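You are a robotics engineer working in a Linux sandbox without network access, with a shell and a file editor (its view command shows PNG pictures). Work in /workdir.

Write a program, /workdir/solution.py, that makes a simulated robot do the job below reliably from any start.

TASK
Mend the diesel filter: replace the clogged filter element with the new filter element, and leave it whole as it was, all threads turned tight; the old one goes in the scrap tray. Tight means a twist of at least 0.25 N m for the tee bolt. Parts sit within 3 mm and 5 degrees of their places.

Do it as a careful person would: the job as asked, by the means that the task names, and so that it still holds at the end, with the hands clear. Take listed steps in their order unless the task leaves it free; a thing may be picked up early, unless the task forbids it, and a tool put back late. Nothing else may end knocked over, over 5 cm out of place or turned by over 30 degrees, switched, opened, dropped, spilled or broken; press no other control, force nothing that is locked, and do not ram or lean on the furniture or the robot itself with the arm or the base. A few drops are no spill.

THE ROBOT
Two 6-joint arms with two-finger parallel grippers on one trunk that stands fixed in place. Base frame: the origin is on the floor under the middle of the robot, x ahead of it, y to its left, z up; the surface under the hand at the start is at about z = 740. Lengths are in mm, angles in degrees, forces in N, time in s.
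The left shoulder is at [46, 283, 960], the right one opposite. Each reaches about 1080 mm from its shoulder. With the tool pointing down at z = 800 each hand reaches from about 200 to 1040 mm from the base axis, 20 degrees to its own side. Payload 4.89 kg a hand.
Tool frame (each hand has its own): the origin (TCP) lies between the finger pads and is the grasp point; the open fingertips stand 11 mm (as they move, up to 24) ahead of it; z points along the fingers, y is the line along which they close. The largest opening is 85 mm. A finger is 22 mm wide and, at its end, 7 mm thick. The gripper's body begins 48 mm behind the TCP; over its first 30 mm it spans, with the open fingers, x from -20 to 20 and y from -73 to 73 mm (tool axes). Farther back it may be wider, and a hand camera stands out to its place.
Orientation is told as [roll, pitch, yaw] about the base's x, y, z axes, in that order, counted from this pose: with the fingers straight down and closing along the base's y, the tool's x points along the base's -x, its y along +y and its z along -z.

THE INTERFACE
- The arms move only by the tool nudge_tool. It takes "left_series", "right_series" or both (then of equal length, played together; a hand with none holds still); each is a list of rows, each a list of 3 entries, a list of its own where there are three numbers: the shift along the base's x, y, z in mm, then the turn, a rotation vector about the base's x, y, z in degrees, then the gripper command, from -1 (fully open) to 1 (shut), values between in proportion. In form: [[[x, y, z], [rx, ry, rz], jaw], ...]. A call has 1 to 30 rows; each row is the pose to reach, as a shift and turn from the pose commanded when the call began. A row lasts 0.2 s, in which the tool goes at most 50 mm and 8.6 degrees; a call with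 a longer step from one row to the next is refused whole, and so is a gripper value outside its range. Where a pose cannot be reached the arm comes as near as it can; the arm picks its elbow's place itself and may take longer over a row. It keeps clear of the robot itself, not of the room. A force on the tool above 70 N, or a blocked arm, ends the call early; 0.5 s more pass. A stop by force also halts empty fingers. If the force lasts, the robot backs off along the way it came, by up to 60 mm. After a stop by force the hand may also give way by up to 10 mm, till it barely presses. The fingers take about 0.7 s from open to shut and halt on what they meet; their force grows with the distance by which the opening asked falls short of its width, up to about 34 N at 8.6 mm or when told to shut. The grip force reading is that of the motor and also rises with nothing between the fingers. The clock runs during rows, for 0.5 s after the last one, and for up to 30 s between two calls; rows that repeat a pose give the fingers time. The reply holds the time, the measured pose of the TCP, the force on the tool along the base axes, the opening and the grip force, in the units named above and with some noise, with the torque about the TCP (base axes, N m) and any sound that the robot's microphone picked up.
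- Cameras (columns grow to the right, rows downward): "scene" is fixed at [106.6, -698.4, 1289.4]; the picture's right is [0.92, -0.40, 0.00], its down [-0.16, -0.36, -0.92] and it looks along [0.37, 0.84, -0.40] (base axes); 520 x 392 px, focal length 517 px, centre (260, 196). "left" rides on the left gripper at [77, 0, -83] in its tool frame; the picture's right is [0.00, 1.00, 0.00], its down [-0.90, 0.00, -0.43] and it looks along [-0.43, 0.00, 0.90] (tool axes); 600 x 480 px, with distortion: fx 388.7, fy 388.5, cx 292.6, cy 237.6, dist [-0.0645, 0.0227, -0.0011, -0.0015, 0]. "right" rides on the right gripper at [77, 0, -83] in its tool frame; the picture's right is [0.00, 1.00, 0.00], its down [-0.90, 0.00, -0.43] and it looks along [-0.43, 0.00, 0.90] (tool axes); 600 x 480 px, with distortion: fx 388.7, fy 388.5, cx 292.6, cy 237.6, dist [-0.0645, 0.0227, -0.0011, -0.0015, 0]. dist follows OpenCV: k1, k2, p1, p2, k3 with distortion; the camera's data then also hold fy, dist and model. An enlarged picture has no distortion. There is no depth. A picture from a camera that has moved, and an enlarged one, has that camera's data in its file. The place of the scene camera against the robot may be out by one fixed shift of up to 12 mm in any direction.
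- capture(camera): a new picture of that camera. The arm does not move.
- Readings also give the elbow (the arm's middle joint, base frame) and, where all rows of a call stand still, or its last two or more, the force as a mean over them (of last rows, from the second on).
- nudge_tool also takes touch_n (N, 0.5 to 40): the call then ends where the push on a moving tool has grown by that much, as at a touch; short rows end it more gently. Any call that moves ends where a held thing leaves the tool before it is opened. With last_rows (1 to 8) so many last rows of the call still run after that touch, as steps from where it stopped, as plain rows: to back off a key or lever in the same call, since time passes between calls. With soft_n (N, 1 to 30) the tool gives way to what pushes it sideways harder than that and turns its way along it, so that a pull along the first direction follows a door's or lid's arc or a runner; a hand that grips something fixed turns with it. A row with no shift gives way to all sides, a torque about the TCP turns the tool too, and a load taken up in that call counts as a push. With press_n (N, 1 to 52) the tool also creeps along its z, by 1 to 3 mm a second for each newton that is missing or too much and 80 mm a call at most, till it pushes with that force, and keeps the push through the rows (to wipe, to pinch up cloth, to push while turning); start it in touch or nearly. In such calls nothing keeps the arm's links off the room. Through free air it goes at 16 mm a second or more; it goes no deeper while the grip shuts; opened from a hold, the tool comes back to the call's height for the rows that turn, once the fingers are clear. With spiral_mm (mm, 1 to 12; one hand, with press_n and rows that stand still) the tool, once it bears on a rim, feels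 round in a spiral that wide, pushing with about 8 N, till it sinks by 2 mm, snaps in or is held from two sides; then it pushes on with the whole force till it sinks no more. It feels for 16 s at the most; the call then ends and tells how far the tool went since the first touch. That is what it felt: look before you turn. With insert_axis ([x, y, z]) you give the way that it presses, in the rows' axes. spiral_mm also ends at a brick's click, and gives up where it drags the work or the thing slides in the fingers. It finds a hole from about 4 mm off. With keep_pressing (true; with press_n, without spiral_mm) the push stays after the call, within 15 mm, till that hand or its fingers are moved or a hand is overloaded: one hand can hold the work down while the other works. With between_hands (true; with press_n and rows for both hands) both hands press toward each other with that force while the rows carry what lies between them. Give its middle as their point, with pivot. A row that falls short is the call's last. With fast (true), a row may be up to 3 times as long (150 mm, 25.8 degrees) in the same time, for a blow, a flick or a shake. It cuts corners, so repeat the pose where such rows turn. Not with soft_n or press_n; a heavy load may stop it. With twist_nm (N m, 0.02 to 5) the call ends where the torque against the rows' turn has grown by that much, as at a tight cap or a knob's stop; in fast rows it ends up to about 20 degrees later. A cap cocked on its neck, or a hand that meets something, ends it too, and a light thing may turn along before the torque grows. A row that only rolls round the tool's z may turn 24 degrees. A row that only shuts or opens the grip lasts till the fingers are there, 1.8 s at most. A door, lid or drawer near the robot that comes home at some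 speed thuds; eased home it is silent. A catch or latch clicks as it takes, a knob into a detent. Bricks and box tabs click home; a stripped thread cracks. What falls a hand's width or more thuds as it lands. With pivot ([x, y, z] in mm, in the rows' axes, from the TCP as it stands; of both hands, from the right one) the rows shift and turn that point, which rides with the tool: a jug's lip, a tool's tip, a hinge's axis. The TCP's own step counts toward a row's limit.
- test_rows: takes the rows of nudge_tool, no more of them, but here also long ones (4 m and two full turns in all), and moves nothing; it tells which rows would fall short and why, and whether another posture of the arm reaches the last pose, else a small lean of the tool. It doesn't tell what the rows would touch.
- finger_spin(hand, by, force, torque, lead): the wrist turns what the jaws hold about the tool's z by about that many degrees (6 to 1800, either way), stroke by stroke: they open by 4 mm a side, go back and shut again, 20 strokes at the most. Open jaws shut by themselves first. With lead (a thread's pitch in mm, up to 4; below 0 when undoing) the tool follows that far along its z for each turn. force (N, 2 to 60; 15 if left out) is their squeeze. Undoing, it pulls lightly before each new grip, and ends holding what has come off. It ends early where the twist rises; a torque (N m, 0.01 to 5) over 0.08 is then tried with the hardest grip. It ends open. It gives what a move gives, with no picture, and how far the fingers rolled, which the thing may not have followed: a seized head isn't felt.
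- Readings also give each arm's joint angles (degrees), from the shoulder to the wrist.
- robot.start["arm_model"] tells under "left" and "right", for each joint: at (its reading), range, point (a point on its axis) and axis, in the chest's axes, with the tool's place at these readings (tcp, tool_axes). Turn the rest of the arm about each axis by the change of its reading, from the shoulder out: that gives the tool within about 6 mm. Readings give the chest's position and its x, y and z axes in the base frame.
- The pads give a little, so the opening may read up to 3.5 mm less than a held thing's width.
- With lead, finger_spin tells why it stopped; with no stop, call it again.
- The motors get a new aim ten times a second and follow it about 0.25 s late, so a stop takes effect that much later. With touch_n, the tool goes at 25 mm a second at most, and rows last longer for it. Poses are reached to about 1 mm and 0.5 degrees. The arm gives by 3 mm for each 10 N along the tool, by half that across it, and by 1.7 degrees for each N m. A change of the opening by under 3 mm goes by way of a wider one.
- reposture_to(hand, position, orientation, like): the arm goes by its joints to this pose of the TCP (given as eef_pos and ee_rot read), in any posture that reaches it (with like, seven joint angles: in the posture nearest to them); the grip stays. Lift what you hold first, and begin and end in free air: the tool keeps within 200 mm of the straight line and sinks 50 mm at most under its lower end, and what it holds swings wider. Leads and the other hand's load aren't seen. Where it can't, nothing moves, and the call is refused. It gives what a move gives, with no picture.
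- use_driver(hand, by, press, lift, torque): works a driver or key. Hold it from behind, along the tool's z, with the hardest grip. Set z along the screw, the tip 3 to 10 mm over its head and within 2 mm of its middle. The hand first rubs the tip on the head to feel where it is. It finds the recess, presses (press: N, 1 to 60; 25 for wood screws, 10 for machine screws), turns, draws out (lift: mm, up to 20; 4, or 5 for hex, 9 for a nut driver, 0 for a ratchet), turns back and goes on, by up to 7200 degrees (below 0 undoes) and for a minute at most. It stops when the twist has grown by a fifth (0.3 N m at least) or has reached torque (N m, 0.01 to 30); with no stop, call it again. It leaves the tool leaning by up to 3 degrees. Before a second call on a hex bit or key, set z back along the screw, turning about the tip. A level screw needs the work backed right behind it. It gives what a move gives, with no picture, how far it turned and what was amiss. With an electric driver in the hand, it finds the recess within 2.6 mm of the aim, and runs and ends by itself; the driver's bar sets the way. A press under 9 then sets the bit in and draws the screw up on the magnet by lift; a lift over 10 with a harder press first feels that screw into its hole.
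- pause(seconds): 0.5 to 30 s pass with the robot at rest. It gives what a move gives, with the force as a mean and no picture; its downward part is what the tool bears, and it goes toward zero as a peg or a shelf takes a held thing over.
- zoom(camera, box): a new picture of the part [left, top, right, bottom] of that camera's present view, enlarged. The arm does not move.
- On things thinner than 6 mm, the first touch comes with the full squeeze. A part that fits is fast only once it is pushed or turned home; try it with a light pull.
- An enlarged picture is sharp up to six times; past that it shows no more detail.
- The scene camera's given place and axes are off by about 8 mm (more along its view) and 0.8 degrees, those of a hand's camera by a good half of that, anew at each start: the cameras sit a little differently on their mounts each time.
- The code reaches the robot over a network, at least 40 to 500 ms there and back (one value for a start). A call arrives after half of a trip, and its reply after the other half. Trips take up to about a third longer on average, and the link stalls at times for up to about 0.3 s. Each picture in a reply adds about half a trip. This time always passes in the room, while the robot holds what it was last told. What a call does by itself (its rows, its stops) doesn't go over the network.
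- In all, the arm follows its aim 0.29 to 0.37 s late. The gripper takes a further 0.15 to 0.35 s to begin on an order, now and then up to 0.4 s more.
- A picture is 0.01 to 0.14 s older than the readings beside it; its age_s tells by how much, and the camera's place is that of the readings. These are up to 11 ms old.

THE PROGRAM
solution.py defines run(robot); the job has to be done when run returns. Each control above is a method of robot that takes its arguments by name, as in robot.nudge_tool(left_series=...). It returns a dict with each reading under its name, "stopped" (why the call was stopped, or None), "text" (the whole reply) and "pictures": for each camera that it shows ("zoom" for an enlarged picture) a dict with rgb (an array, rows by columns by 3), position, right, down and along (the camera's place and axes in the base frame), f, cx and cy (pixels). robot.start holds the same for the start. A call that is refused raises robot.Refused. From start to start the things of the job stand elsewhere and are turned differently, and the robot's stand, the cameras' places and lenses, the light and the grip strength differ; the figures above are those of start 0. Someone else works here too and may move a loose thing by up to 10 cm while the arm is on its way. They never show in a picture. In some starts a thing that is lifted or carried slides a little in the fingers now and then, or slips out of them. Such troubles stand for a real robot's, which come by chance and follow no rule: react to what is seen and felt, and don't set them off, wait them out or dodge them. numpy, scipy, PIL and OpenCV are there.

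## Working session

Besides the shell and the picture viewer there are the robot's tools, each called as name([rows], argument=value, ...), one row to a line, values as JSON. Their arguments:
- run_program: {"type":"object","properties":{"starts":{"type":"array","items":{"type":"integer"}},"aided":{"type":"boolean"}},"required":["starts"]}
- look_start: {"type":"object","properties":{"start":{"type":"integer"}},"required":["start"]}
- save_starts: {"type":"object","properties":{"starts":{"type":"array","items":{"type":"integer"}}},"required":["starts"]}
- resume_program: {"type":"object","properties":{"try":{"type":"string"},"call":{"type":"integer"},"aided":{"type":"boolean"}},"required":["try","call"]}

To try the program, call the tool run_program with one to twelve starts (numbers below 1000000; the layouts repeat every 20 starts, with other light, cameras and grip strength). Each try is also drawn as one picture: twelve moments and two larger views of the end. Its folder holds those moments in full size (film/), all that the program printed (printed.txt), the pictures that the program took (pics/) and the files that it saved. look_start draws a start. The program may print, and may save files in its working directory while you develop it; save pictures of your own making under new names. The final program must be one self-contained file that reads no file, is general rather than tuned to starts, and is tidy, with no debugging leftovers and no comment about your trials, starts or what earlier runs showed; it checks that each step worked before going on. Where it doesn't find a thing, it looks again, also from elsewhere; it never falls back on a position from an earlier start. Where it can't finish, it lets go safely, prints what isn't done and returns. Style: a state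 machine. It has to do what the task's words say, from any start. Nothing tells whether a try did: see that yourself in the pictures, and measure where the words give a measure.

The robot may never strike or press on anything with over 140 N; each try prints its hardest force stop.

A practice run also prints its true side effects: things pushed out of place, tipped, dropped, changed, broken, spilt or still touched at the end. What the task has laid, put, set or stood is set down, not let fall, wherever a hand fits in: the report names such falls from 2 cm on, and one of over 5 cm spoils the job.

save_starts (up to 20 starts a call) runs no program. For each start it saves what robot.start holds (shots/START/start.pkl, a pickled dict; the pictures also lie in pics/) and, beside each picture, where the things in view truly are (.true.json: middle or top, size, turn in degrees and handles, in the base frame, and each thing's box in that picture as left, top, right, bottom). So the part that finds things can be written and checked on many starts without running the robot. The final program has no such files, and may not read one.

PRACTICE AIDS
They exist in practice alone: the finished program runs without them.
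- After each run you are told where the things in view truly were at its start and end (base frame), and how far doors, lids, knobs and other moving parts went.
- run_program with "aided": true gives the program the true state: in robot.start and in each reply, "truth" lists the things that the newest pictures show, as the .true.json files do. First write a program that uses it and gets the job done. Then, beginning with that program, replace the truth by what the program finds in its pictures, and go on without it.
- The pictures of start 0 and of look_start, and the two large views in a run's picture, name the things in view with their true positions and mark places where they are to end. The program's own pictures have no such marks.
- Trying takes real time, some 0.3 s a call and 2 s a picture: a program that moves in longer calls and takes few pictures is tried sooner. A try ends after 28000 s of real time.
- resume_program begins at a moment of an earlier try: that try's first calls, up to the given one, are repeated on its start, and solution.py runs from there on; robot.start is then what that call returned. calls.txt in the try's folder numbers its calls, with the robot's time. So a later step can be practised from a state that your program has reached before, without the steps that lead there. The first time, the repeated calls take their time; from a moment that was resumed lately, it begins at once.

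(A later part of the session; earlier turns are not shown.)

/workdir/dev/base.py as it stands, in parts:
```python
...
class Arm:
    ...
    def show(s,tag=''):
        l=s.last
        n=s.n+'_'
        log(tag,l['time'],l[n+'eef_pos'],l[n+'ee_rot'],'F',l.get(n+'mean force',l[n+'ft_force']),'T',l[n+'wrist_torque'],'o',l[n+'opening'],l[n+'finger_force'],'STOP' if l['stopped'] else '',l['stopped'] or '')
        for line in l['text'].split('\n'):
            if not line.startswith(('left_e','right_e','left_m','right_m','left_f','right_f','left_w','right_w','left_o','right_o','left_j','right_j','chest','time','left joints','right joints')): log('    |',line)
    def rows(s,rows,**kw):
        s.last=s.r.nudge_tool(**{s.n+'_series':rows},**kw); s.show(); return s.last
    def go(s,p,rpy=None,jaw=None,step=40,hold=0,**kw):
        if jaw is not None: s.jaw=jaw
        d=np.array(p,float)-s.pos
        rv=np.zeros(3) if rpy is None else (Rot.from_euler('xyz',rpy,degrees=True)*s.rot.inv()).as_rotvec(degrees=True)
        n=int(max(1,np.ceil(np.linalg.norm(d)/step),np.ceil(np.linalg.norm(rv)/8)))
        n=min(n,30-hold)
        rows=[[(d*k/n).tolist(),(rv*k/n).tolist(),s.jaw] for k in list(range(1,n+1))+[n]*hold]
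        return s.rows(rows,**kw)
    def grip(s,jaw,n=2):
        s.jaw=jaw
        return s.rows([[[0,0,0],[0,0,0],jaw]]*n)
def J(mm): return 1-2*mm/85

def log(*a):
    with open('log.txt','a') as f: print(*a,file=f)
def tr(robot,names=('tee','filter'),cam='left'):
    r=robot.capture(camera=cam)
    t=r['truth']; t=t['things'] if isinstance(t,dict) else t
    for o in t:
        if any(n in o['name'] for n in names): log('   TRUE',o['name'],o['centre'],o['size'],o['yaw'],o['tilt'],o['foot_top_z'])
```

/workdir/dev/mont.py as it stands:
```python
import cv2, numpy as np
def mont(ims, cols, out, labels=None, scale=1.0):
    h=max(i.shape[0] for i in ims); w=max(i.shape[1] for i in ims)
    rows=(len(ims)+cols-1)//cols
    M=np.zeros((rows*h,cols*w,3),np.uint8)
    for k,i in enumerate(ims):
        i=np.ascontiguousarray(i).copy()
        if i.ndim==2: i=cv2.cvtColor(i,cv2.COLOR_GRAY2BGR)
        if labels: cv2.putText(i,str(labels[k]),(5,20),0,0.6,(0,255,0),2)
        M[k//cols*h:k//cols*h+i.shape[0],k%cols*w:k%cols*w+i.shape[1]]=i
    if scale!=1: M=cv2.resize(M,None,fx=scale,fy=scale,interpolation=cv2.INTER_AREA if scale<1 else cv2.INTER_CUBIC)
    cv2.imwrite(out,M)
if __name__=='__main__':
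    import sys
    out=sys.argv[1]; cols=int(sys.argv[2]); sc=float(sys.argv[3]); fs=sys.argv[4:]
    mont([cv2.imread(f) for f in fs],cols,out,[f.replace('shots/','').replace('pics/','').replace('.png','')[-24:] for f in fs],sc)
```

View /workdir/view/a.png

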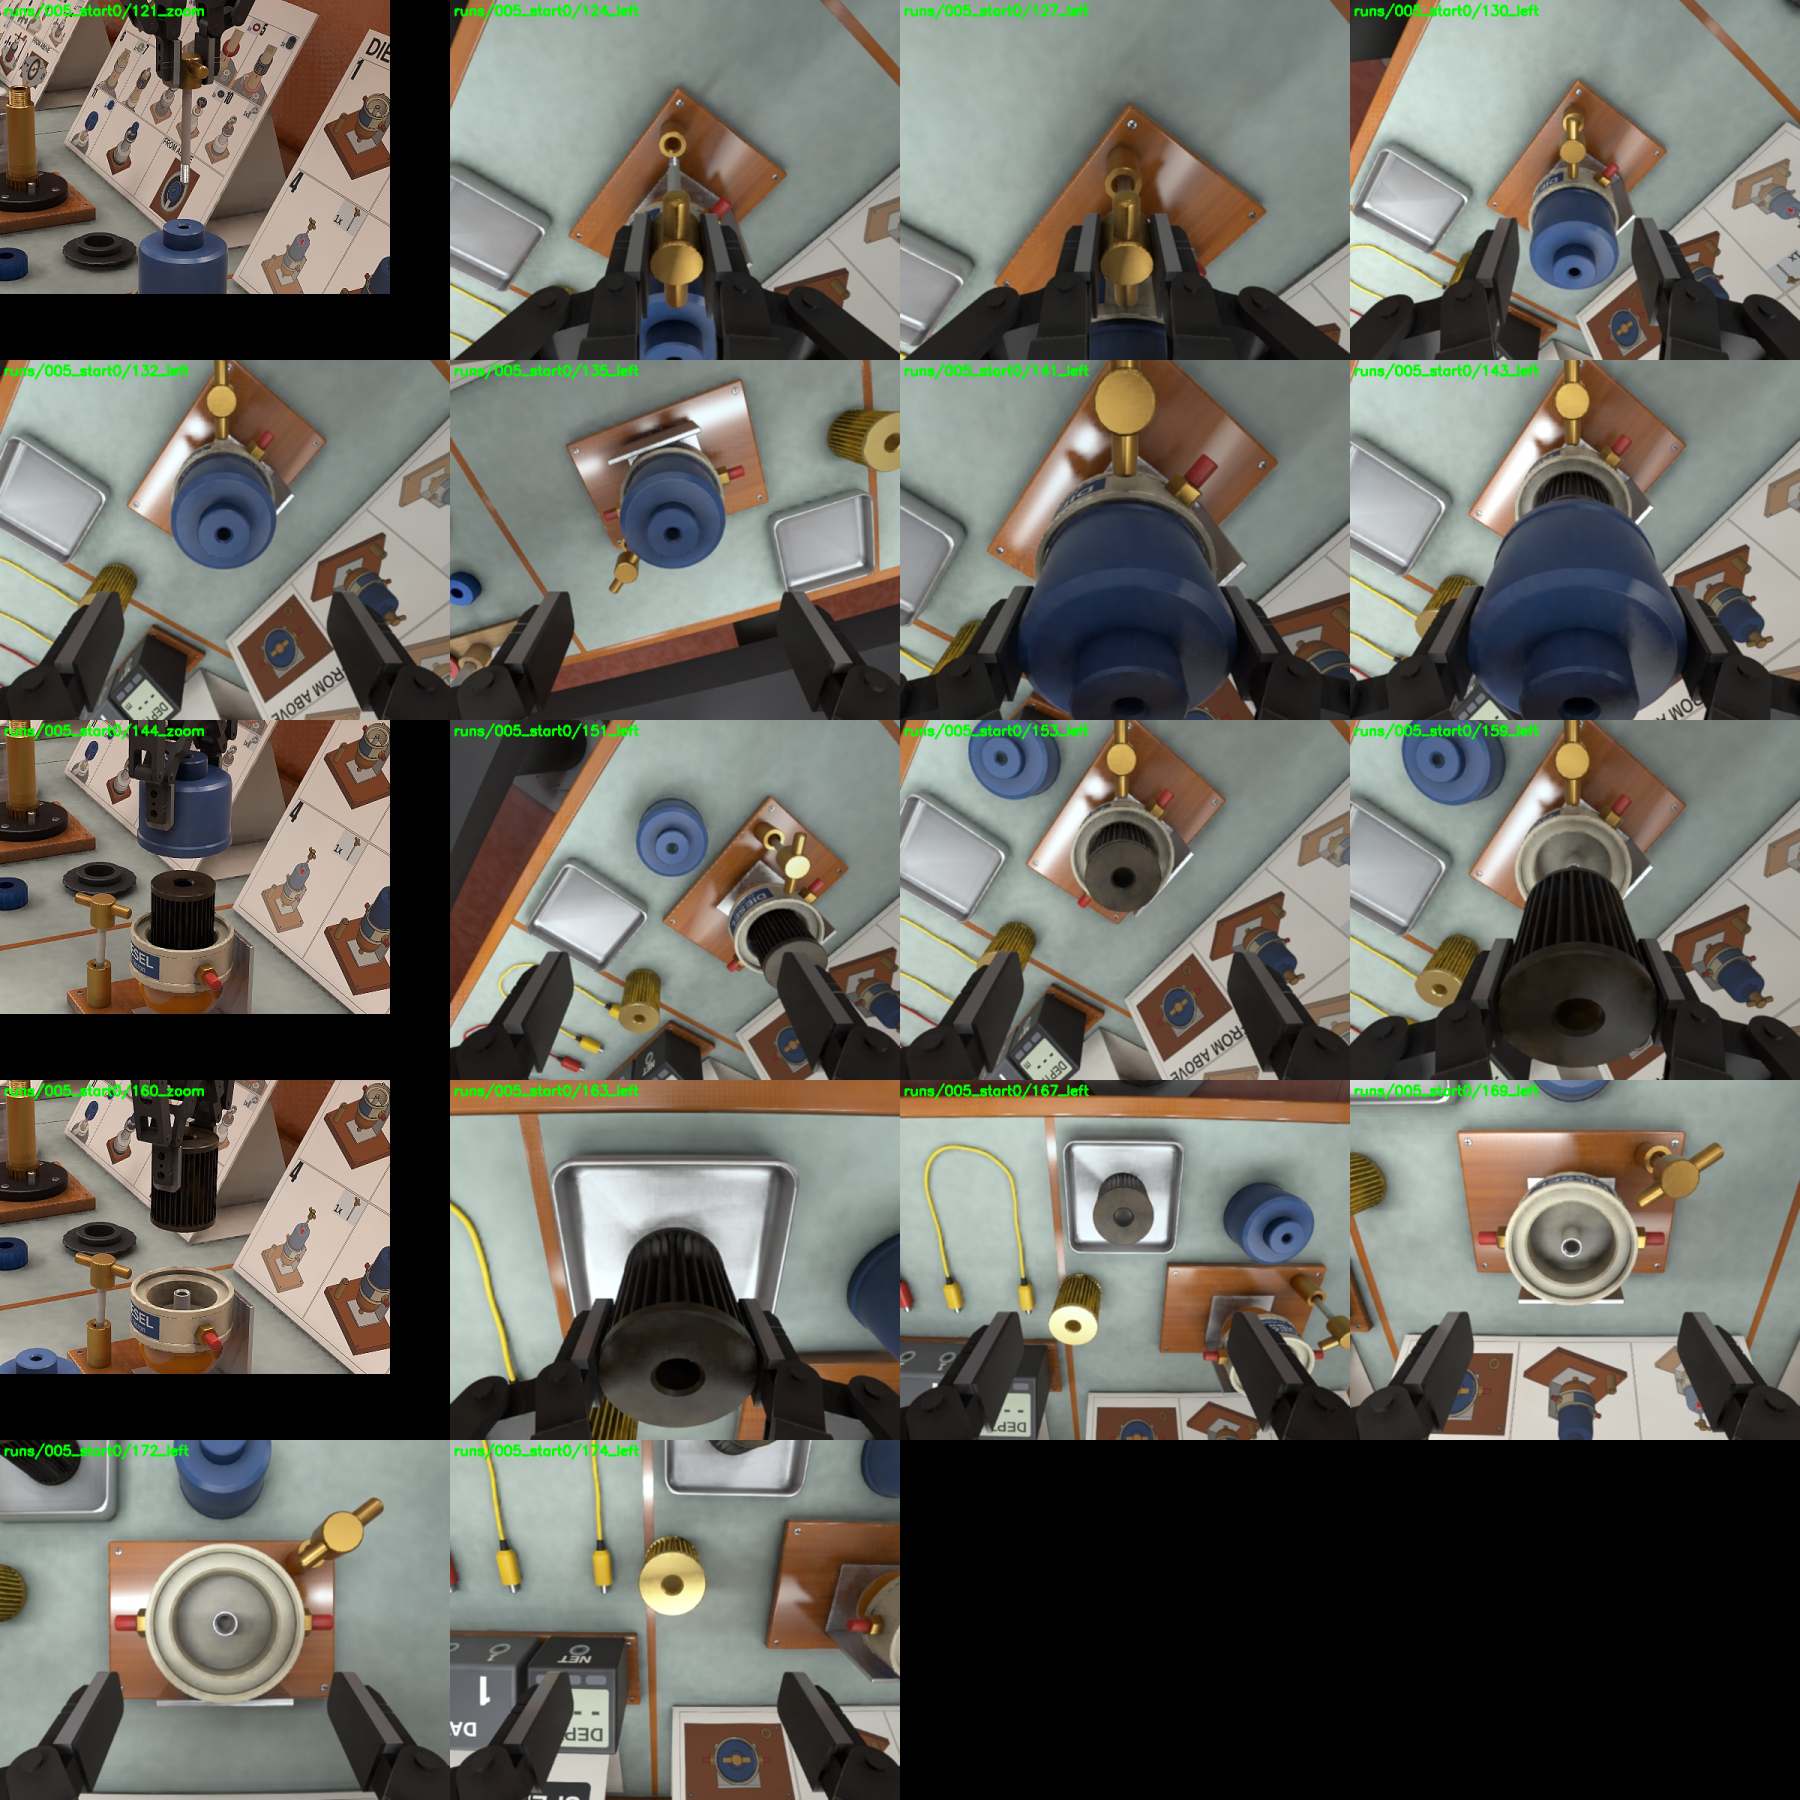

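```bash
cd /workdir; sed -i "s/,'STOP' if l\['stopped'\] else '',l\['stopped'\] or '')/,(l['stopped'] or '')[:90])/; s/if not line.startswith((/if not line.startswith(('stopped',/" dev/base.py; cat dev/base.py > solution.py; cat >> solution.py <<'E'
def run(robot):
    L=Arm(robot,'left'); R=Arm(robot,'right')
    L.go([445,-117,840],[0,0,0])
    L.go([445,-117,797],[0,0,0])
    L.go([445,-117,797],[0,0,0])
    L.grip(1,3)
    L.go([445,-117,950],[0,0,0],hold=4)
    log([ (o['name'],o.get('centre')) for o in L.last['truth'] if 'new' in o['name']])
    L.go([470,90,950],[0,0,0])
    L.go([470,90,920],[0,0,0])
    L.go([470,90,920],[0,0,0])
    tr(robot,('new',))
    L.go([470,90,870],[0,0,0],touch_n=4)
    tr(robot,('new',))
    L.grip(-1,2)
    L.go([470,90,990],[0,0,0])
    tr(robot,('new',))
    L.go([340,90,990],[0,0,0])
    L.go([340,90,850],[0,0,0])
    L.go([340,90,822],[0,0,0])
    L.go([340,90,822],[0,0,0])
    L.grip(1,3)
    L.go([340,90,1000],[0,0,0],hold=4)
    L.go([470,90,1000],[0,0,0])
    L.go([470,90,985],[0,0,0])
    tr(robot,('lid',))
    L.go([470,90,915],[0,0,0],touch_n=5)
    tr(robot,('lid',))
    L.grip(-1,2)
    L.go([470,90,1000],[0,0,0])
    tr(robot,('lid',))
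    L.go([420,156,1000],[0,0,-53],jaw=J(50))
    L.go([420,156,920],[0,0,-53])
    tr(robot,('tee',))
    L.go([420,156,862],[0,0,-53])
    L.grip(1,3)
    tr(robot,('tee',))
    L.go([420,156,1050],[0,0,-53])
    L.go([470,90,1050],[0,0,90])
    L.go([470,90,1032],[0,0,90])
    tr(robot,('tee',))
    L.go([470,90,945],[0,0,90],touch_n=6)
    tr(robot,('tee',))
E
```

```text
(no output)
```

resume_program(try="005_start0", call=141, aided=true)

```text
start 0: the program ran to its end; ended at 329 s after 40 calls; force stops 0; side effects: filter bolt is still touched; picture: runs/006_start0/film.png
truly, at the start (base frame, mm): new filter element middle [445.0, -117.0, 776.0], turned 174.0 degrees; filter lid middle [470.0, 90.0, 880.0], turned -90.0 degrees; tee bolt middle [470.0, 90.0, 887.0], turned -90.0 degrees; scrap tray top [320.0, -65.0, 744.0], turned -90.0 degrees; yellow plug middle [448.0, -187.0, 748.0], turned -90.0 degrees; yellow plug middle [448.0, -283.0, 748.0], turned -90.0 degrees; red plug middle [448.0, -352.0, 748.0], turned -90.0 degrees; wiring chart middle [726.0, -400.0, 873.0], turned -90.0 degrees; yellow lead middle [335.0, -235.0, 743.0]; scrap tray middle [320.0, -65.0, 752.0], turned -90.0 degrees; leaflet middle [728.0, 96.0, 873.0], turned -90.0 degrees; red plug middle [448.0, -448.0, 748.0], turned -90.0 degrees
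truly, at the end (base frame, mm): filter lid middle [470.0, 92.0, 880.0], turned -90.0 degrees; tee bolt middle [470.0, 92.0, 895.0], turned 91.0 degrees; clogged filter element middle [320.0, -65.0, 780.0], turned -37.0 degrees; scrap tray top [320.0, -65.0, 744.0], turned -90.0 degrees; leaflet middle [728.0, 96.0, 873.0], turned -90.0 degrees; scrap tray middle [320.0, -65.0, 752.0], turned -90.0 degrees; yellow plug middle [448.0, -187.0, 748.0], turned -90.0 degrees; feeder arm middle [309.0, 383.0, 773.0], turned -70.0 degrees; top nut middle [415.0, 425.0, 750.0], turned -90.0 degrees; jaw crown middle [525.0, 425.0, 750.0], turned -90.0 degrees; red plug middle [448.0, -448.0, 748.0], turned -90.0 degrees; yellow lead middle [335.0, -235.0, 743.0]; red plug middle [448.0, -352.0, 748.0], turned -90.0 degrees; yellow plug middle [448.0, -283.0, 748.0], turned -90.0 degrees; red lead middle [335.0, -400.0, 743.0]; wiring chart middle [726.0, -400.0, 873.0], turned -90.0 degrees
```

```bash
cd /workdir; cat runs/006*/log.txt | sed 's/T \[[^]]*\]//'; python3 dev/mont.py view/a.png 4 0.7 $(ls runs/006*/pics/*.png | tail -10 | sed -n '1p;3,4p;6,10p'); tail -1 runs/006*/calls.txt
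```

```text
 269.2 [443.7, -116.5, 840.3] [0.3, 0.2, -0.1] F [0.6, 0.8, 0.0]  o 85.4 0.1 
 270.4 [445.5, -117.4, 797.2] [0.1, -0.3, -0.1] F [0.8, -0.3, -1.8]  o 85.4 0.0 
 271.5 [445.3, -117.4, 797.3] [-0.2, 0.3, -0.1] F [0.3, -1.0, -0.2]  o 85.4 0.1 
 273.6 [445.2, -117.3, 797.7] [-0.2, 0.3, -0.1] F [-0.01, 0.3, 0.23]  o 53.5 33.1 
 276.0 [445.2, -117.1, 950.3] [0.0, -0.1, 0.4] F [0.03, 0.34, 0.03]  o 53.5 33.5 
[('new filter element', [445.0, -117.0, 929.0])]
 278.2 [469.8, 91.9, 949.6] [0.1, 0.1, -0.1] F [0.7, 0.3, 0.3]  o 53.5 33.4 
 279.3 [470.7, 88.4, 920.8] [-0.1, -0.1, -0.1] F [-0.3, 0.2, -0.2]  o 53.5 32.8 
 280.4 [469.7, 89.9, 919.2] [-0.2, -0.1, -0.1] F [0.5, -0.4, -0.6]  o 53.5 33.4 
   TRUE new filter element [469.0, 90.0, 898.0] [54.0, 54.0, 72.0] 174.0 0 [861.0, 934.0]
 283.5 [470.0, 89.8, 877.6] [-0.2, -0.2, -0.1] F [0.4, -0.8, 0.6]  o 53.5 33.2 stopped in row 2 (left hand): the force on the tool changed by as much as was asked; the c
   TRUE new filter element [469.0, 90.0, 856.0] [54.0, 54.0, 72.0] 173.0 0 [820.0, 892.0]
 285.9 [470.0, 89.8, 877.6] [0.0, 0.3, -0.1] F [0.06, -0.09, -0.04]  o 85.4 0.1 
 287.4 [469.3, 89.2, 990.2] [0.3, -0.4, 0.4] F [0.4, 0.0, -0.2]  o 85.4 0.1 
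   TRUE new filter element [469.0, 90.0, 856.0] [54.0, 54.0, 72.0] 173.0 0 [820.0, 892.0]
 289.4 [339.3, 90.3, 988.5] [-0.1, -0.2, 0.0] F [-1.2, 0.0, 0.0]  o 85.4 0.0 
 291.0 [339.9, 90.7, 851.2] [0.1, 0.4, -0.1] F [-0.4, -0.9, 0.4]  o 85.4 0.0 
 292.1 [340.4, 90.3, 821.6] [-0.2, -0.1, -0.1] F [-0.1, -0.7, 0.1]  o 85.4 0.0 
 293.2 [339.8, 89.6, 822.4] [-0.2, -0.2, -0.1] F [0.5, 0.5, 0.4]  o 85.4 0.0 
 295.6 [339.8, 89.8, 822.2] [-0.1, 0.1, -0.1] F [0.14, 0.04, 0.12]  o 34.0 33.7 
 298.3 [340.5, 89.7, 1000.4] [-0.1, 0.1, -0.1] F [-0.45, 0.2, -1.62]  o 34.0 33.7 
 300.0 [471.2, 89.3, 1000.6] [0.4, -0.1, 0.3] F [1.0, -1.3, -1.5]  o 34.0 33.8 
 301.1 [470.1, 89.7, 984.4] [-0.1, 0.1, -0.1] F [0.2, 0.4, -2.2]  o 34.0 34.1 
   TRUE filter lid [470.0, 90.0, 938.0] [77.0, 77.0, 72.0] -90.0 0 [902.0, 974.0]
 304.9 [470.0, 89.7, 926.2] [-0.1, 0.1, -0.1] F [0.3, -0.3, -1.8]  o 34.0 33.6 stopped in row 2 (left hand): the force on the tool changed by as much as was asked; the c
   TRUE filter lid [470.0, 90.0, 880.0] [77.0, 77.0, 72.0] -90.0 0 [844.0, 916.0]
 307.3 [470.1, 89.6, 926.6] [-0.1, 0.1, -0.1] F [-0.17, -0.19, -0.37]  o 85.3 0.0 
 308.6 [468.2, 91.4, 1000.5] [-0.1, 0.0, -0.1] F [-0.4, 0.7, 0.3]  o 85.3 0.1 
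   TRUE filter lid [470.0, 90.0, 880.0] [77.0, 77.0, 72.0] -90.0 0 [844.0, 916.0]
 311.1 [420.1, 154.8, 999.7] [0.1, -0.1, -52.9] F [0.3, -0.2, 0.3]  o 50.3 0.1 
 312.4 [419.4, 156.2, 920.1] [0.0, 0.1, -52.9] F [-0.8, 0.0, 0.2]  o 50.3 0.1 
   TRUE tee bolt [421.0, 154.0, 807.0] [54.0, 22.0, 106.0] -52.0 4 [752.0, 862.0]
 313.9 [421.2, 156.6, 861.5] [0.0, 0.1, -52.9] F [0.7, 0.7, -0.7]  o 50.3 0.1 
 316.0 [421.2, 156.6, 861.6] [0.1, 0.0, -52.8] F [0.09, -0.13, -0.02]  o 22.2 33.8 
   TRUE tee bolt [422.0, 155.0, 807.0] [54.0, 22.0, 106.0] -52.0 4 [752.0, 862.0]
 318.3 [419.3, 156.2, 1049.7] [0.1, 0.0, -53.2] F [0.4, 0.2, -1.4]  o 22.2 33.8 
 322.8 [470.5, 89.7, 1050.5] [-0.4, -0.2, 89.8] F [-0.7, -0.4, -1.6]  o 22.2 34.1 
 323.8 [469.8, 90.2, 1031.6] [0.3, 0.1, 90.2] F [-0.5, -0.1, -0.9]  o 22.2 33.6 
   TRUE tee bolt [470.0, 92.0, 977.0] [54.0, 22.0, 106.0] 91.0 4 [922.0, 1032.0]
 328.6 [470.4, 89.8, 949.2] [0.2, -0.3, 90.2] F [-0.9, 0.0, 0.2]  o 22.2 33.4 stopped in row 3 (left hand): the force on the tool changed by as much as was asked; the c
   TRUE tee bolt [470.0, 92.0, 895.0] [54.0, 22.0, 106.0] 91.0 3 [840.0, 949.0]
181 328.9 s capture
```

View /workdir/view/a.png

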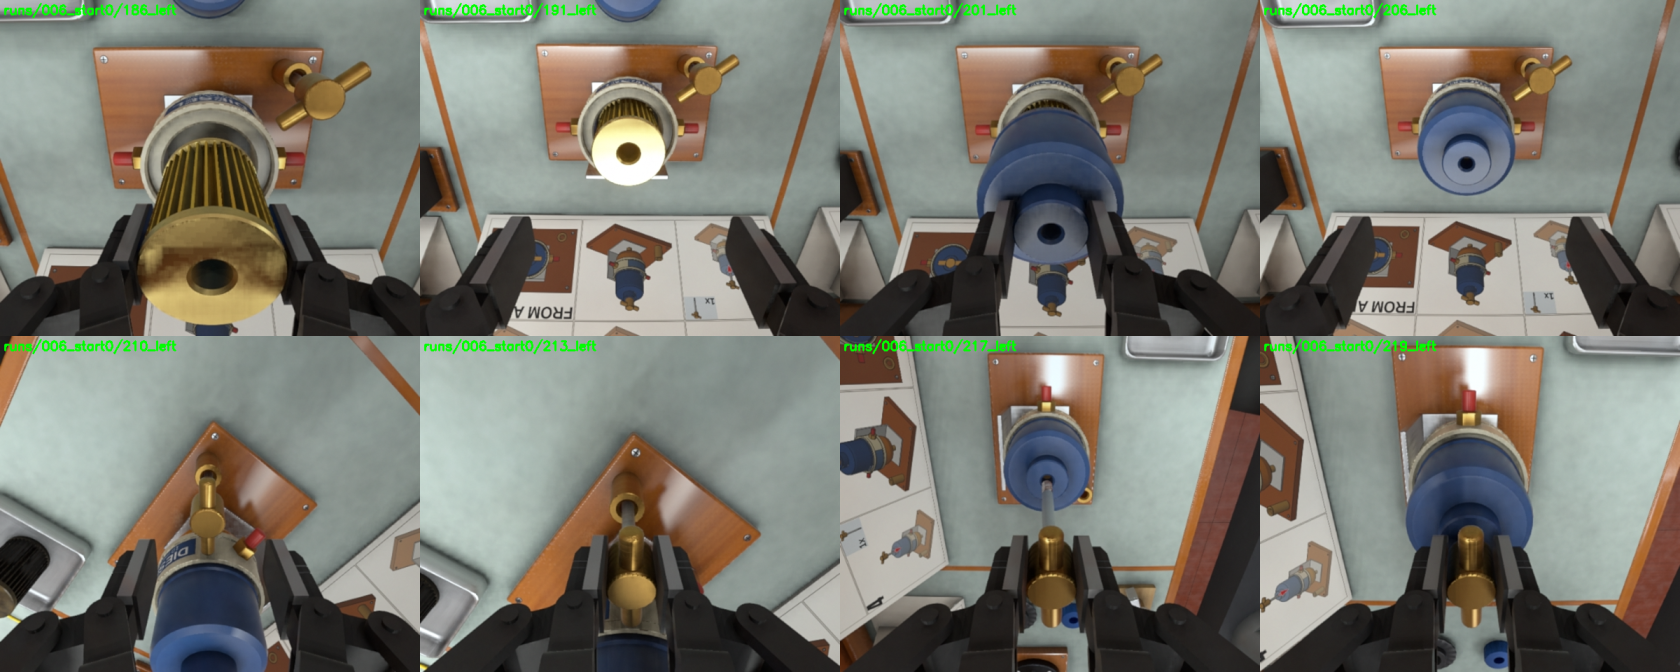

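```bash
cd /workdir; cat >> dev/base.py <<'E'
def tl(r,names=('tee','filter')):
    for o in r['truth']:
        if any(n in o['name'] for n in names): log('   TRUE',o['name'],o['centre'],o['yaw'],o['tilt'],o['foot_top_z'])
E
cat dev/base.py > solution.py; cat >> solution.py <<'E'
def run(robot):
    L=Arm(robot,'left'); R=Arm(robot,'right')
    L.grip(J(70),2)
    tl(L.last,('tee','lid'))
    for k in range(18):
        L.go([470,90,max(943,950.5-0.625*k)],[0,0,90])
        L.grip(1,3)
        r=L.rows([[[0,0,-1.5],[0,0,-15*i],1] for i in range(1,13)],twist_nm=0.35)
        tl(r,('tee','lid'))
        if r['stopped']:
            log(r['stopped'])
            L.grip(1,4)
            tl(L.last,('tee','lid'))
            for j in range(4):
                r=L.rows([[[0,0,0],[0,0,-2],1]]*4)
                tl(r,('tee','lid'))
            break
        L.grip(J(75),2)
        L.rows([[[0,0,0],[0,0,22.5*i],L.jaw] for i in range(1,9)])
    L.grip(-1,3)
    tl(L.last,('tee','lid'))
    L.go([470,90,1050])
    tr(robot)
E
```

```text
(no output)
```

resume_program(try="006_start0", call=181, aided=true)

```text
start 0: the program ran to its end; ended at 488 s after 72 calls; force stops 0; side effects: none; picture: runs/007_start0/film.png
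truly, at the start (base frame, mm): new filter element middle [445.0, -117.0, 776.0], turned 174.0 degrees; filter lid middle [470.0, 90.0, 880.0], turned -90.0 degrees; tee bolt middle [470.0, 90.0, 887.0], turned -90.0 degrees; scrap tray top [320.0, -65.0, 744.0], turned -90.0 degrees; yellow plug middle [448.0, -187.0, 748.0], turned -90.0 degrees; yellow plug middle [448.0, -283.0, 748.0], turned -90.0 degrees; red plug middle [448.0, -352.0, 748.0], turned -90.0 degrees; wiring chart middle [726.0, -400.0, 873.0], turned -90.0 degrees; yellow lead middle [335.0, -235.0, 743.0]; scrap tray middle [320.0, -65.0, 752.0], turned -90.0 degrees; leaflet middle [728.0, 96.0, 873.0], turned -90.0 degrees; red plug middle [448.0, -448.0, 748.0], turned -90.0 degrees
truly, at the end (base frame, mm): filter lid middle [470.0, 91.0, 880.0], turned -90.0 degrees; tee bolt middle [470.0, 90.0, 887.0], turned 69.0 degrees; clogged filter element middle [320.0, -65.0, 780.0], turned -37.0 degrees; scrap tray top [320.0, -65.0, 744.0], turned -90.0 degrees; leaflet middle [728.0, 96.0, 873.0], turned -90.0 degrees; scrap tray middle [320.0, -65.0, 752.0], turned -90.0 degrees; red plug middle [448.0, -448.0, 748.0], turned -90.0 degrees; yellow plug middle [448.0, -187.0, 748.0], turned -90.0 degrees; red plug middle [448.0, -352.0, 748.0], turned -90.0 degrees; feeder arm middle [309.0, 383.0, 773.0], turned -70.0 degrees; red lead middle [335.0, -400.0, 743.0]; wiring chart middle [726.0, -400.0, 873.0], turned -90.0 degrees; yellow plug middle [448.0, -283.0, 748.0], turned -90.0 degrees
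```

```bash
cd /workdir; cat runs/007*/log.txt | grep -v "o 7[45]" | (head -12; echo ...; tail -32)
```

```text
 330.9 [470.5, 90.0, 949.1] [-0.1, -0.2, 90.2] F [0.12, -0.06, 0.08] T [-0.01, -0.01, -0.02] o 70.5 0.1 
   TRUE filter lid [470.0, 91.0, 880.0] -90.0 0 [844.0, 916.0]
   TRUE tee bolt [470.0, 90.0, 895.0] 89.0 0 [841.0, 948.0]
 331.9 [470.5, 90.0, 950.2] [0.1, 0.3, 89.7] F [-1.8, -0.3, 0.2] T [0.0, -0.01, 0.05] o 70.5 0.0 
 334.4 [470.2, 90.0, 950.2] [0.1, 0.3, 89.7] F [-1.02, -0.01, 0.25] T [-0.01, 0.05, 0.0] o 22.2 33.5 
 337.7 [470.3, 90.2, 949.7] [0.1, 0.3, -90.1] F [0.2, -0.7, 2.5] T [-0.02, 0.0, 0.05] o 22.2 33.8 
   TRUE filter lid [470.0, 91.0, 880.0] -90.0 0 [844.0, 916.0]
   TRUE tee bolt [470.0, 90.0, 894.0] -91.0 0 [841.0, 947.0]
 345.8 [470.2, 90.0, 949.6] [-0.4, 0.0, 90.1] F [0.28, 0.2, -0.07] T [0.01, -0.04, 0.02] o 21.9 33.7 
 349.1 [470.1, 90.1, 948.9] [-0.4, 0.0, -90.1] F [0.2, -0.4, 4.2] T [0.03, 0.01, 0.06] o 21.9 33.8 
   TRUE filter lid [470.0, 91.0, 880.0] -90.0 0 [844.0, 916.0]
   TRUE tee bolt [470.0, 90.0, 893.0] 89.0 0 [840.0, 946.0]
...
```

```bash
cd /workdir; cat runs/007*/log.txt | grep -v "o 7[45]" | grep -v "TRUE filter lid" | tail -24
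```

```text
   TRUE tee bolt [470.0, 90.0, 888.0] -93.0 0 [835.0, 941.0]
 461.6 [470.1, 90.6, 944.0] [0.1, 0.3, 90.1] F [0.87, 0.01, 0.36] T [0.01, -0.14, -0.02] o 22.2 34.3 
 464.9 [469.9, 89.5, 943.4] [0.0, 0.1, -89.5] F [0.8, -3.9, 3.1] T [0.04, 0.23, 0.06] o 22.2 33.6 
   TRUE tee bolt [470.0, 90.0, 887.0] 87.0 0 [834.0, 940.0]
 473.8 [470.1, 90.2, 943.0] [0.0, 0.1, 90.0] F [0.72, 1.41, 0.4] T [-0.06, -0.28, 0.05] o 21.9 33.9 
 475.4 [469.1, 89.2, 942.8] [-0.1, 0.1, 56.9] F [-0.8, 0.6, 0.9] T [0.03, 0.03, -0.25] o 21.7 33.6 stopped in row 3 (left hand): the torque grew by the amount asked; the commanded pose is n
   TRUE tee bolt [470.0, 90.0, 887.0] 70.0 0 [834.0, 940.0]
stopped in row 3 (left hand): the torque grew by the amount asked; the commanded pose is now the measured one
 477.1 [469.2, 89.1, 942.8] [-0.1, 0.1, 57.4] F [0.27, 0.77, 0.74] T [0.12, 0.29, -0.07] o 21.7 33.7 
   TRUE tee bolt [470.0, 90.0, 887.0] 70.0 0 [834.0, 940.0]
 478.7 [469.1, 89.1, 942.8] [0.0, 0.2, 55.9] F [-0.14, 0.25, 0.22] T [-0.15, -0.22, 0.26] o 21.7 33.5 
   TRUE tee bolt [470.0, 90.0, 887.0] 70.0 0 [834.0, 940.0]
 480.4 [469.1, 89.2, 942.8] [0.0, 0.2, 54.2] F [0.08, 0.19, 0.27] T [-0.09, -0.16, 0.27] o 21.7 34.1 
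   TRUE tee bolt [470.0, 90.0, 887.0] 69.0 0 [834.0, 940.0]
 482.1 [469.1, 89.3, 942.8] [0.0, 0.1, 52.0] F [0.02, 0.2, 0.16] T [-0.13, -0.27, 0.19] o 22.0 33.4 
   TRUE tee bolt [470.0, 90.0, 887.0] 69.0 0 [834.0, 940.0]
 483.7 [469.0, 89.1, 942.7] [0.0, 0.1, 50.1] F [-0.17, 0.18, -0.01] T [0.12, 0.23, 0.23] o 22.0 33.5 
   TRUE tee bolt [470.0, 90.0, 887.0] 69.0 0 [834.0, 940.0]
 486.1 [469.0, 89.1, 942.7] [0.0, 0.1, 49.5] F [-0.17, -0.04, -0.01] T [0.01, 0.01, 0.0] o 85.3 0.1 
   TRUE tee bolt [470.0, 90.0, 887.0] 69.0 0 [834.0, 940.0]
 487.5 [470.1, 90.7, 1051.2] [-0.1, 0.1, 49.5] F [-0.1, -0.9, -0.4] T [0.01, -0.02, -0.01] o 85.3 0.1 
   TRUE new filter element [469.0, 90.0, 856.0] [54.0, 54.0, 72.0] 173.0 0 [820.0, 892.0]
   TRUE tee bolt [470.0, 90.0, 887.0] [54.0, 22.0, 106.0] 69.0 0 [834.0, 940.0]
   TRUE clogged filter element [320.0, -65.0, 780.0] [54.0, 54.0, 72.0] -37.0 0 [744.0, 816.0]
```

```bash
cd /workdir; tail -3 runs/007*/calls.txt; cat dev/base.py > solution.py; cat >> solution.py <<'E'
def run(robot):
    L=Arm(robot,'left'); R=Arm(robot,'right')
    L.go([470,90,980],[0,0,-21])
    L.go([470,90,940],[0,0,-21])
    L.go([470,90,940],[0,0,-21])
    L.grip(1,3)
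    tr(robot,('tee',))
    for j in range(8):
        r=L.rows([[[0,0,0],[0,0,4],1]]*3)
        tl(r,('tee',))
    for j in range(20):
        r=L.rows([[[0,0,0],[0,0,-3],1]]*3)
        tl(r,('tee',))
    L.grip(-1,3)
    tl(L.last,('tee','lid'))
E
```

```text
251 486.1 s nudge_tool
252 487.5 s nudge_tool
253 487.8 s capture
```

resume_program(try="007_start0", call=253, aided=true)

```text
start 0: the program ran to its end; ended at 540 s after 34 calls; force stops 0; side effects: none; picture: runs/008_start0/film.png
truly, at the start (base frame, mm): new filter element middle [445.0, -117.0, 776.0], turned 174.0 degrees; filter lid middle [470.0, 90.0, 880.0], turned -90.0 degrees; tee bolt middle [470.0, 90.0, 887.0], turned -90.0 degrees; scrap tray top [320.0, -65.0, 744.0], turned -90.0 degrees; yellow plug middle [448.0, -187.0, 748.0], turned -90.0 degrees; yellow plug middle [448.0, -283.0, 748.0], turned -90.0 degrees; red plug middle [448.0, -352.0, 748.0], turned -90.0 degrees; wiring chart middle [726.0, -400.0, 873.0], turned -90.0 degrees; yellow lead middle [335.0, -235.0, 743.0]; scrap tray middle [320.0, -65.0, 752.0], turned -90.0 degrees; leaflet middle [728.0, 96.0, 873.0], turned -90.0 degrees; red plug middle [448.0, -448.0, 748.0], turned -90.0 degrees
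truly, at the end (base frame, mm): filter lid middle [470.0, 91.0, 880.0], turned -90.0 degrees; tee bolt middle [470.0, 90.0, 887.0], turned 57.0 degrees; clogged filter element middle [320.0, -65.0, 780.0], turned -37.0 degrees; scrap tray top [320.0, -65.0, 744.0], turned -90.0 degrees; leaflet middle [728.0, 96.0, 873.0], turned -90.0 degrees; scrap tray middle [320.0, -65.0, 752.0], turned -90.0 degrees; yellow plug middle [448.0, -187.0, 748.0], turned -90.0 degrees; feeder arm middle [309.0, 383.0, 773.0], turned -70.0 degrees; top nut middle [415.0, 425.0, 750.0], turned -90.0 degrees; jaw crown middle [525.0, 425.0, 750.0], turned -90.0 degrees; red plug middle [448.0, -448.0, 748.0], turned -90.0 degrees; yellow lead middle [335.0, -235.0, 743.0]; yellow plug middle [448.0, -283.0, 748.0], turned -90.0 degrees; red plug middle [448.0, -352.0, 748.0], turned -90.0 degrees; red lead middle [335.0, -400.0, 743.0]; wiring chart middle [726.0, -400.0, 873.0], turned -90.0 degrees
```

```bash
cd /workdir; cat runs/008*/log.txt | sed 's/F \[[^]]*\]//; s/\[4[67][0-9][^]]*\]//; s/TRUE tee bolt//; s/\[834.0, 940.0\]//' | tr -s ' ' | tail -n +5 | paste - - 
```

```text
 [54.0, 22.0, 106.0] 69.0 0 	 497.2 [0.0, -0.2, -17.3] T [-0.39, 0.09, 0.16] o 53.5 33.9 
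 72.0 0 	 498.7 [0.0, -0.2, -12.9] T [-0.31, -0.02, 0.24] o 53.5 33.8 
 76.0 0 	 500.2 [0.1, -0.2, -9.3] T [0.73, -0.11, 0.03] o 53.5 33.2 
 80.0 0 	 501.6 [0.1, -0.2, -5.3] T [0.0, -0.11, -0.06] o 53.5 33.8 
 84.0 0 	 503.1 [0.1, -0.2, -1.2] T [0.52, 0.08, 0.03] o 53.5 33.6 
 88.0 0 	 504.6 [0.0, -0.1, 3.0] T [0.56, 0.15, 0.03] o 53.5 33.8 
 92.0 0 	 506.1 [-0.1, -0.1, 6.7] T [0.15, 0.16, 0.05] o 53.5 33.2 
 96.0 0 	 507.5 [-0.2, 0.0, 10.9] T [-0.64, -0.18, -0.01] o 53.5 34.2 
 100.0 0 	 509.0 [-0.3, 0.1, 7.8] T [-0.64, -0.1, -0.04] o 53.5 34.1 
 97.0 0 	 510.5 [-0.3, 0.1, 5.0] T [0.68, 0.06, -0.05] o 53.5 33.4 
 94.0 0 	 512.0 [-0.2, 0.1, 1.9] T [0.63, 0.09, 0.01] o 53.5 33.2 
 91.0 0 	 513.5 [-0.1, 0.1, -1.2] T [-0.25, -0.15, -0.05] o 53.5 33.1 
 88.0 0 	 515.0 [-0.1, 0.1, -3.8] T [0.71, -0.02, 0.06] o 53.5 33.6 
 86.0 0 	 516.4 [0.0, 0.1, -7.1] T [-0.59, 0.09, 0.06] o 53.5 33.8 
 83.0 0 	 518.0 [0.1, 0.1, -10.1] T [-0.63, 0.08, -0.02] o 53.5 34.2 
 80.0 0 	 519.5 [0.0, 0.1, -12.8] T [0.43, -0.08, -0.24] o 53.5 33.7 
 77.0 0 	 521.0 [0.1, 0.1, -15.9] T [0.55, -0.17, -0.13] o 53.5 33.8 
 74.0 0 	 522.5 [0.1, 0.1, -18.8] T [-0.55, 0.25, 0.01] o 53.5 33.7 
 71.0 0 	 523.9 [0.1, 0.1, -21.6] T [-0.01, 0.05, -0.12] o 53.5 33.4 
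 69.0 0 	 525.4 [0.1, 0.1, -24.6] T [-0.41, 0.27, 0.08] o 53.5 33.4 
 66.0 0 	 526.9 [0.1, 0.1, -27.4] T [0.54, -0.31, 0.38] o 54.1 33.2 
 64.0 0 	 528.4 [0.1, 0.0, -30.3] T [0.46, -0.31, 0.23] o 54.1 33.2 
 62.0 0 	 530.0 [0.2, 0.0, -33.2] T [0.43, -0.35, 0.33] o 54.1 33.9 
 59.0 0 	 531.4 [-0.1, -0.2, -35.8] T [0.26, -0.3, 0.63] o 54.1 33.5 
 58.0 0 	 532.9 [-0.2, -0.2, -39.3] T [0.07, -0.12, 0.42] o 54.5 33.7 
 57.0 0 	 534.3 [-0.3, -0.2, -42.7] T [0.21, -0.22, 0.35] o 53.8 33.0 
 57.0 0 	 535.9 [-0.3, -0.3, -45.5] T [-0.17, 0.09, 0.24] o 53.8 33.1 
 57.0 0 	 537.4 [-0.1, -0.2, -48.6] T [-0.15, 0.14, 0.23] o 53.7 32.7 
 57.0 0 	 539.5 [-0.1, -0.2, -49.3] T [0.02, -0.02, 0.01] o 85.2 0.0 
 TRUE filter lid -90.0 0 [844.0, 916.0]	 57.0 0 
```

```bash
cd /workdir; cat dev/base.py > solution.py; cat >> solution.py <<'E'
def run(robot):
    L=Arm(robot,'left'); R=Arm(robot,'right')
    L.go([470,90,980],[0,0,69])
    L.go([470,90,943],[0,0,69])
    L.go([470,90,943],[0,0,69])
    L.grip(1,3)
    for j in range(26):
        r=L.rows([[[0,0,0],[0,0,-3],1]]*2)
        T=[r['left_wrist_torque'][2]]+[robot.pause(seconds=0.5)['left_wrist_torque'][2] for i in range(3)]
        o=[o for o in r['truth'] if 'tee' in o['name']][0]
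        print(r['left_ee_rot'][2],o['yaw'],T,r['left_opening'],[l for l in r['text'].split('\n') if 'sound' in l or 'hear' in l])
    print(robot.pause(seconds=2)['text'][:300])
    L.grip(-1,3)
    tl(L.last,('tee','lid'))
E
```

```text
(no output)
```

resume_program(try="007_start0", call=253, aided=true)

```text
start 0: the program ran to its end; ended at 632 s after 110 calls; force stops 0; side effects: none; picture: runs/009_start0/film.png
truly, at the start (base frame, mm): new filter element middle [445.0, -117.0, 776.0], turned 174.0 degrees; filter lid middle [470.0, 90.0, 880.0], turned -90.0 degrees; tee bolt middle [470.0, 90.0, 887.0], turned -90.0 degrees; scrap tray top [320.0, -65.0, 744.0], turned -90.0 degrees; yellow plug middle [448.0, -187.0, 748.0], turned -90.0 degrees; yellow plug middle [448.0, -283.0, 748.0], turned -90.0 degrees; red plug middle [448.0, -352.0, 748.0], turned -90.0 degrees; wiring chart middle [726.0, -400.0, 873.0], turned -90.0 degrees; yellow lead middle [335.0, -235.0, 743.0]; scrap tray middle [320.0, -65.0, 752.0], turned -90.0 degrees; leaflet middle [728.0, 96.0, 873.0], turned -90.0 degrees; red plug middle [448.0, -448.0, 748.0], turned -90.0 degrees
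truly, at the end (base frame, mm): filter lid middle [470.0, 91.0, 880.0], turned -90.0 degrees; tee bolt middle [470.0, 90.0, 887.0], turned 31.0 degrees; clogged filter element middle [320.0, -65.0, 780.0], turned -37.0 degrees; scrap tray top [320.0, -65.0, 744.0], turned -90.0 degrees; leaflet middle [728.0, 96.0, 873.0], turned -90.0 degrees; scrap tray middle [320.0, -65.0, 752.0], turned -90.0 degrees; yellow plug middle [448.0, -187.0, 748.0], turned -90.0 degrees; feeder arm middle [309.0, 383.0, 773.0], turned -70.0 degrees; top nut middle [415.0, 425.0, 750.0], turned -90.0 degrees; jaw crown middle [525.0, 425.0, 750.0], turned -90.0 degrees; red plug middle [448.0, -448.0, 748.0], turned -90.0 degrees; yellow lead middle [335.0, -235.0, 743.0]; yellow plug middle [448.0, -283.0, 748.0], turned -90.0 degrees; red plug middle [448.0, -352.0, 748.0], turned -90.0 degrees; red lead middle [335.0, -400.0, 743.0]; wiring chart middle [726.0, -400.0, 873.0], turned -90.0 degrees
66.2 69.0 [0.16, 0.07, 0.06, 0.04] 22.0 []
63.4 68.0 [0.22, 0.11, -0.01, -0.02] 22.0 []
60.4 68.0 [0.21, 0.01, 0.14, 0.07] 21.6 []
57.5 68.0 [0.25, 0.13, 0.06, 0.07] 21.6 []
54.5 68.0 [0.32, 0.15, 0.11, 0.14] 21.6 []
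51.8 68.0 [0.43, 0.22, 0.15, 0.17] 21.6 []
48.6 67.0 [0.29, 0.19, 0.12, 0.09] 22.3 []
45.6 67.0 [0.34, 0.18, 0.14, 0.09] 22.3 []
42.4 67.0 [0.1, 0.08, 0.16, 0.16] 22.3 []
40.0 66.0 [0.52, 0.17, 0.17, 0.25] 22.3 []
37.1 64.0 [0.63, 0.3, 0.21, 0.52] 22.3 []
34.1 62.0 [0.65, 0.42, 0.48, 0.41] 22.3 []
31.3 59.0 [0.59, 0.63, 0.37, 0.62] 22.2 []
28.6 57.0 [0.7, 0.56, 0.57, 0.71] 22.5 []
25.6 54.0 [1.02, 0.54, 0.9, 0.68] 22.5 []
22.8 51.0 [1.21, 0.9, 0.83, 0.65] 22.5 []
20.1 49.0 [1.02, 0.9, 0.84, 0.83] 22.7 []
17.1 46.0 [1.47, 1.14, 0.85, 0.8] 22.7 []
14.4 44.0 [1.44, 1.1, 1.0, 1.03] 23.0 []
11.8 42.0 [1.48, 1.26, 1.04, 1.11] 23.7 []
8.9 41.0 [1.67, 1.36, 1.21, 1.0] 24.8 []
5.9 39.0 [1.68, 1.43, 1.22, 1.08] 25.5 []
3.4 38.0 [1.72, 1.34, 1.27, 1.37] 26.3 []
-0.1 36.0 [1.61, 1.29, 1.25, 1.33] 27.0 []
-2.4 35.0 [1.94, 1.72, 1.46, 1.37] 27.9 []
-5.5 33.0 [1.99, 1.82, 1.61, 1.32] 28.6 []
time: 628.6
left_eef_pos: [471.0, 90.6, 943.5]
left_ee_rot: [0.0, -0.3, -6.9]
left_ft_force: [-0.3, -0.6, -0.7]
left_mean force: [-0.09, -0.61, 0.17]
left_wrist_torque: [-0.07, 0.1, 1.25]
left_opening: 28.8
left_finger_force: 33.3
left_joint angles: [24.0, 9.2, 0.0, 110.6, 120.1, 90.1, 17.1]
left_el
```

```bash
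cd /workdir; grep '|' runs/009*/log.txt
```

```text
(no output)
```

```bash
cd /workdir; cat > dev/probe.py <<'E'
import numpy as np, json
from scipy.spatial.transform import Rotation as Rot
def J(mm): return 1-2*mm/85
KEYS={'tee bolt':'bolt','filter lid':'lid','new filter element':'new','clogged filter element':'old','scrap tray':'tray'}
class Lost(Exception): pass
class A:
    def __init__(s,robot):
        s.r=robot; s.last=robot.start; s.jaw=-1.0; s.T={}; s.tag=''; s.note(robot.start,'start')
    def note(s,r,kind):
        seen={}
        for o in r['truth']:
            if o['name'] in KEYS and 'centre' in o: seen[KEYS[o['name']]]=o
        s.T.update(seen)
        d={k:v for k,v in r.items() if k not in('text','pictures','truth','arm_model') and not k.startswith(('right','chest'))}
        d.update(kind=kind,tag=s.tag,true={k:[o['centre'],o['yaw'],o['tilt']] for k,o in seen.items()})
        open('log.jsonl','a').write(json.dumps(d)+'\n')
    def c(s,k): return np.array(s.T[k]['centre'])
    @property
    def pos(s): return np.array(s.last['left_eef_pos'],float)
    @property
    def rot(s): return Rot.from_euler('xyz',s.last['left_ee_rot'],degrees=True)
    def rows(s,rows,**kw):
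        s.last=s.r.nudge_tool(left_series=rows,**kw); s.note(s.last,'move')
        if s.jaw==1 and s.last['left_opening']<8 or (s.last['stopped'] and 'force' not in s.last['stopped'] and 'torque' not in s.last['stopped']): raise Lost()
        return s.last
    def go(s,xy,z,yaw=None,pitch=0,jaw=None,step=40,hold=1,**kw):
        if jaw is not None: s.jaw=jaw
        d=np.array([xy[0],xy[1],z],float)-s.pos
        rv=np.zeros(3) if yaw is None else (Rot.from_euler('xyz',[0,pitch,yaw],degrees=True)*s.rot.inv()).as_rotvec(degrees=True)
        n=int(max(1,np.ceil(np.linalg.norm(d)/step),np.ceil(np.linalg.norm(rv)/8)))
        w=np.array([.5]+[1]*(n-1)+[.5]); f=list(np.cumsum(w)/w.sum())+[1]*hold
        return s.rows([[(d*k).tolist(),(rv*k).tolist(),s.jaw] for k in f],**kw)
    def grip(s,jaw,n=2):
        s.jaw=jaw
        return s.rows([[[0,0,0],[0,0,0],jaw]]*n)
    def pic(s,tag,cam='left'):
        s.tag=tag; r=s.r.capture(camera=cam); s.note(r,'pic')
def run(robot):
    a=A(robot)
    try: job(robot,a)
    except Lost:
        print('LOST',a.tag,a.last['stopped'])
        a.jaw=-1; a.pic('lost'); a.grip(-1,8); a.pic('lost','scene'); a.go(a.pos,1100); a.pic('lost')
def job(robot,a):
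    d=np.array([450,-480,1150])-robot.start['right_eef_pos']
    robot.nudge_tool(right_series=[[(d*k/12).tolist(),[0,0,0],-1] for k in range(1,13)])
    F=a.c('lid')[:2]; S=F+[-50,65]; P=F+[-135,10]
    a.go(F,1110,0,hold=2); a.pic('cal')
    a.go(F,1020,90,hold=2); a.pic('cal')
    a.go(F+[20,0],1020,0,25,hold=2); a.pic('cal')
    a.go(F,1040,-170,hold=2); a.pic('cal')
    a.go(F,1000,-90,hold=2); a.pic('cal')
    for k in range(16):
        z=943+0.625*k
        a.go(F,z,-90)
        a.grip(1,2)
        a.rows([[[0,0,2*i/8],[0,0,22.5*i],1] for i in range(1,9)]+[[[0,0,3.5],[0,0,180],1]]*3)
        if a.pos[2]>z+2.6 and a.last['left_mean force'][2]>-3: break
        a.grip(J(70),1)
        a.rows([[[0,0,0],[0,0,-22.5*i],a.jaw] for i in range(1,9)])
    print('strokes',k+1)
    a.pic('held bolt')
    a.go(F,1045,90,step=25); a.pic('held bolt')
    a.go(S,1045,-53); a.go(S,915,-53); a.pic('held bolt')
    off=a.c('bolt')[:2]-a.pos[:2]
    a.go(S-off,910,-53); a.go(S-off,850,-53,touch_n=4)
    a.grip(J(50)); a.go(S,970,-53); a.pic('see bolt')
    a.go(F,980,-53,jaw=-1); a.pic('see lid')
    a.go(F,920,-53); a.go(F,880,-53,touch_n=5); a.grip(1); a.pic('held lid')
    a.go(F,950,-53,step=20); a.pic('held lid')
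    a.go(P,950,0); a.go(P,800,0); a.pic('held lid'); a.go(P,765,0,touch_n=4)
    a.grip(-1); a.go(P,900,0); a.pic('see lid'); a.go(P,970,0)
    a.go(a.c('tray'),970,0); a.pic('see tray')
    a.go(F,970,0); a.pic('see old')
    a.go(F,910,0); a.go(F,877,0,touch_n=5); a.grip(1); a.pic('held old')
    a.go(F,935,0,step=20); a.pic('held old')
    a.go(a.c('tray'),935,0); a.go(a.c('tray'),840,0); a.pic('held old'); a.go(a.c('tray'),790,0,touch_n=4)
    a.grip(-1); a.go(a.pos,950,0); a.pic('see old')
    a.go(a.c('new'),950,0); a.pic('see new')
    a.go(a.c('new'),870,-45); a.pic('see new')
    a.go(a.c('new'),830,-45); a.go(a.c('new'),797,-45,touch_n=5); a.grip(1); a.pic('held new')
    a.go(a.pos,935,-45,step=25); a.pic('held new')
    a.go(F,935,0); a.pic('held new')
    off=a.c('new')[:2]-a.pos[:2]
    a.go(F-off,925,0); a.go(F-off,870,0,touch_n=4); a.grip(-1); a.go(F,970,0); a.pic('see new')
    a.go(a.c('lid'),970,0); a.go(a.c('lid'),880,0); a.pic('see lid')
    a.go(a.c('lid'),830,0); a.go(a.c('lid'),776,0,touch_n=5); a.grip(1); a.pic('held lid')
    a.go(a.pos,950,0,step=25); a.go(F,950,-53); a.pic('held lid')
    off=a.c('lid')[:2]-a.pos[:2]
    a.go(F-off,940,-53); a.go(F-off,870,-53,touch_n=5); a.grip(-1); a.go(F,980,-53); a.pic('see lid')
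    a.go(S,980,-53,jaw=J(50)); a.go(S,920,-53); a.pic('see bolt')
    a.go(S,862,-53,touch_n=5); a.grip(1); a.pic('held bolt')
    a.go(S,1045,-53,step=25); a.go(F,1040,60); a.pic('held bolt')
    a.go(F,945,60,touch_n=6); a.grip(J(70)); a.go(F,1030,60); a.pic('see bolt')
E
cp dev/probe.py solution.py
```

```text
(no output)
```

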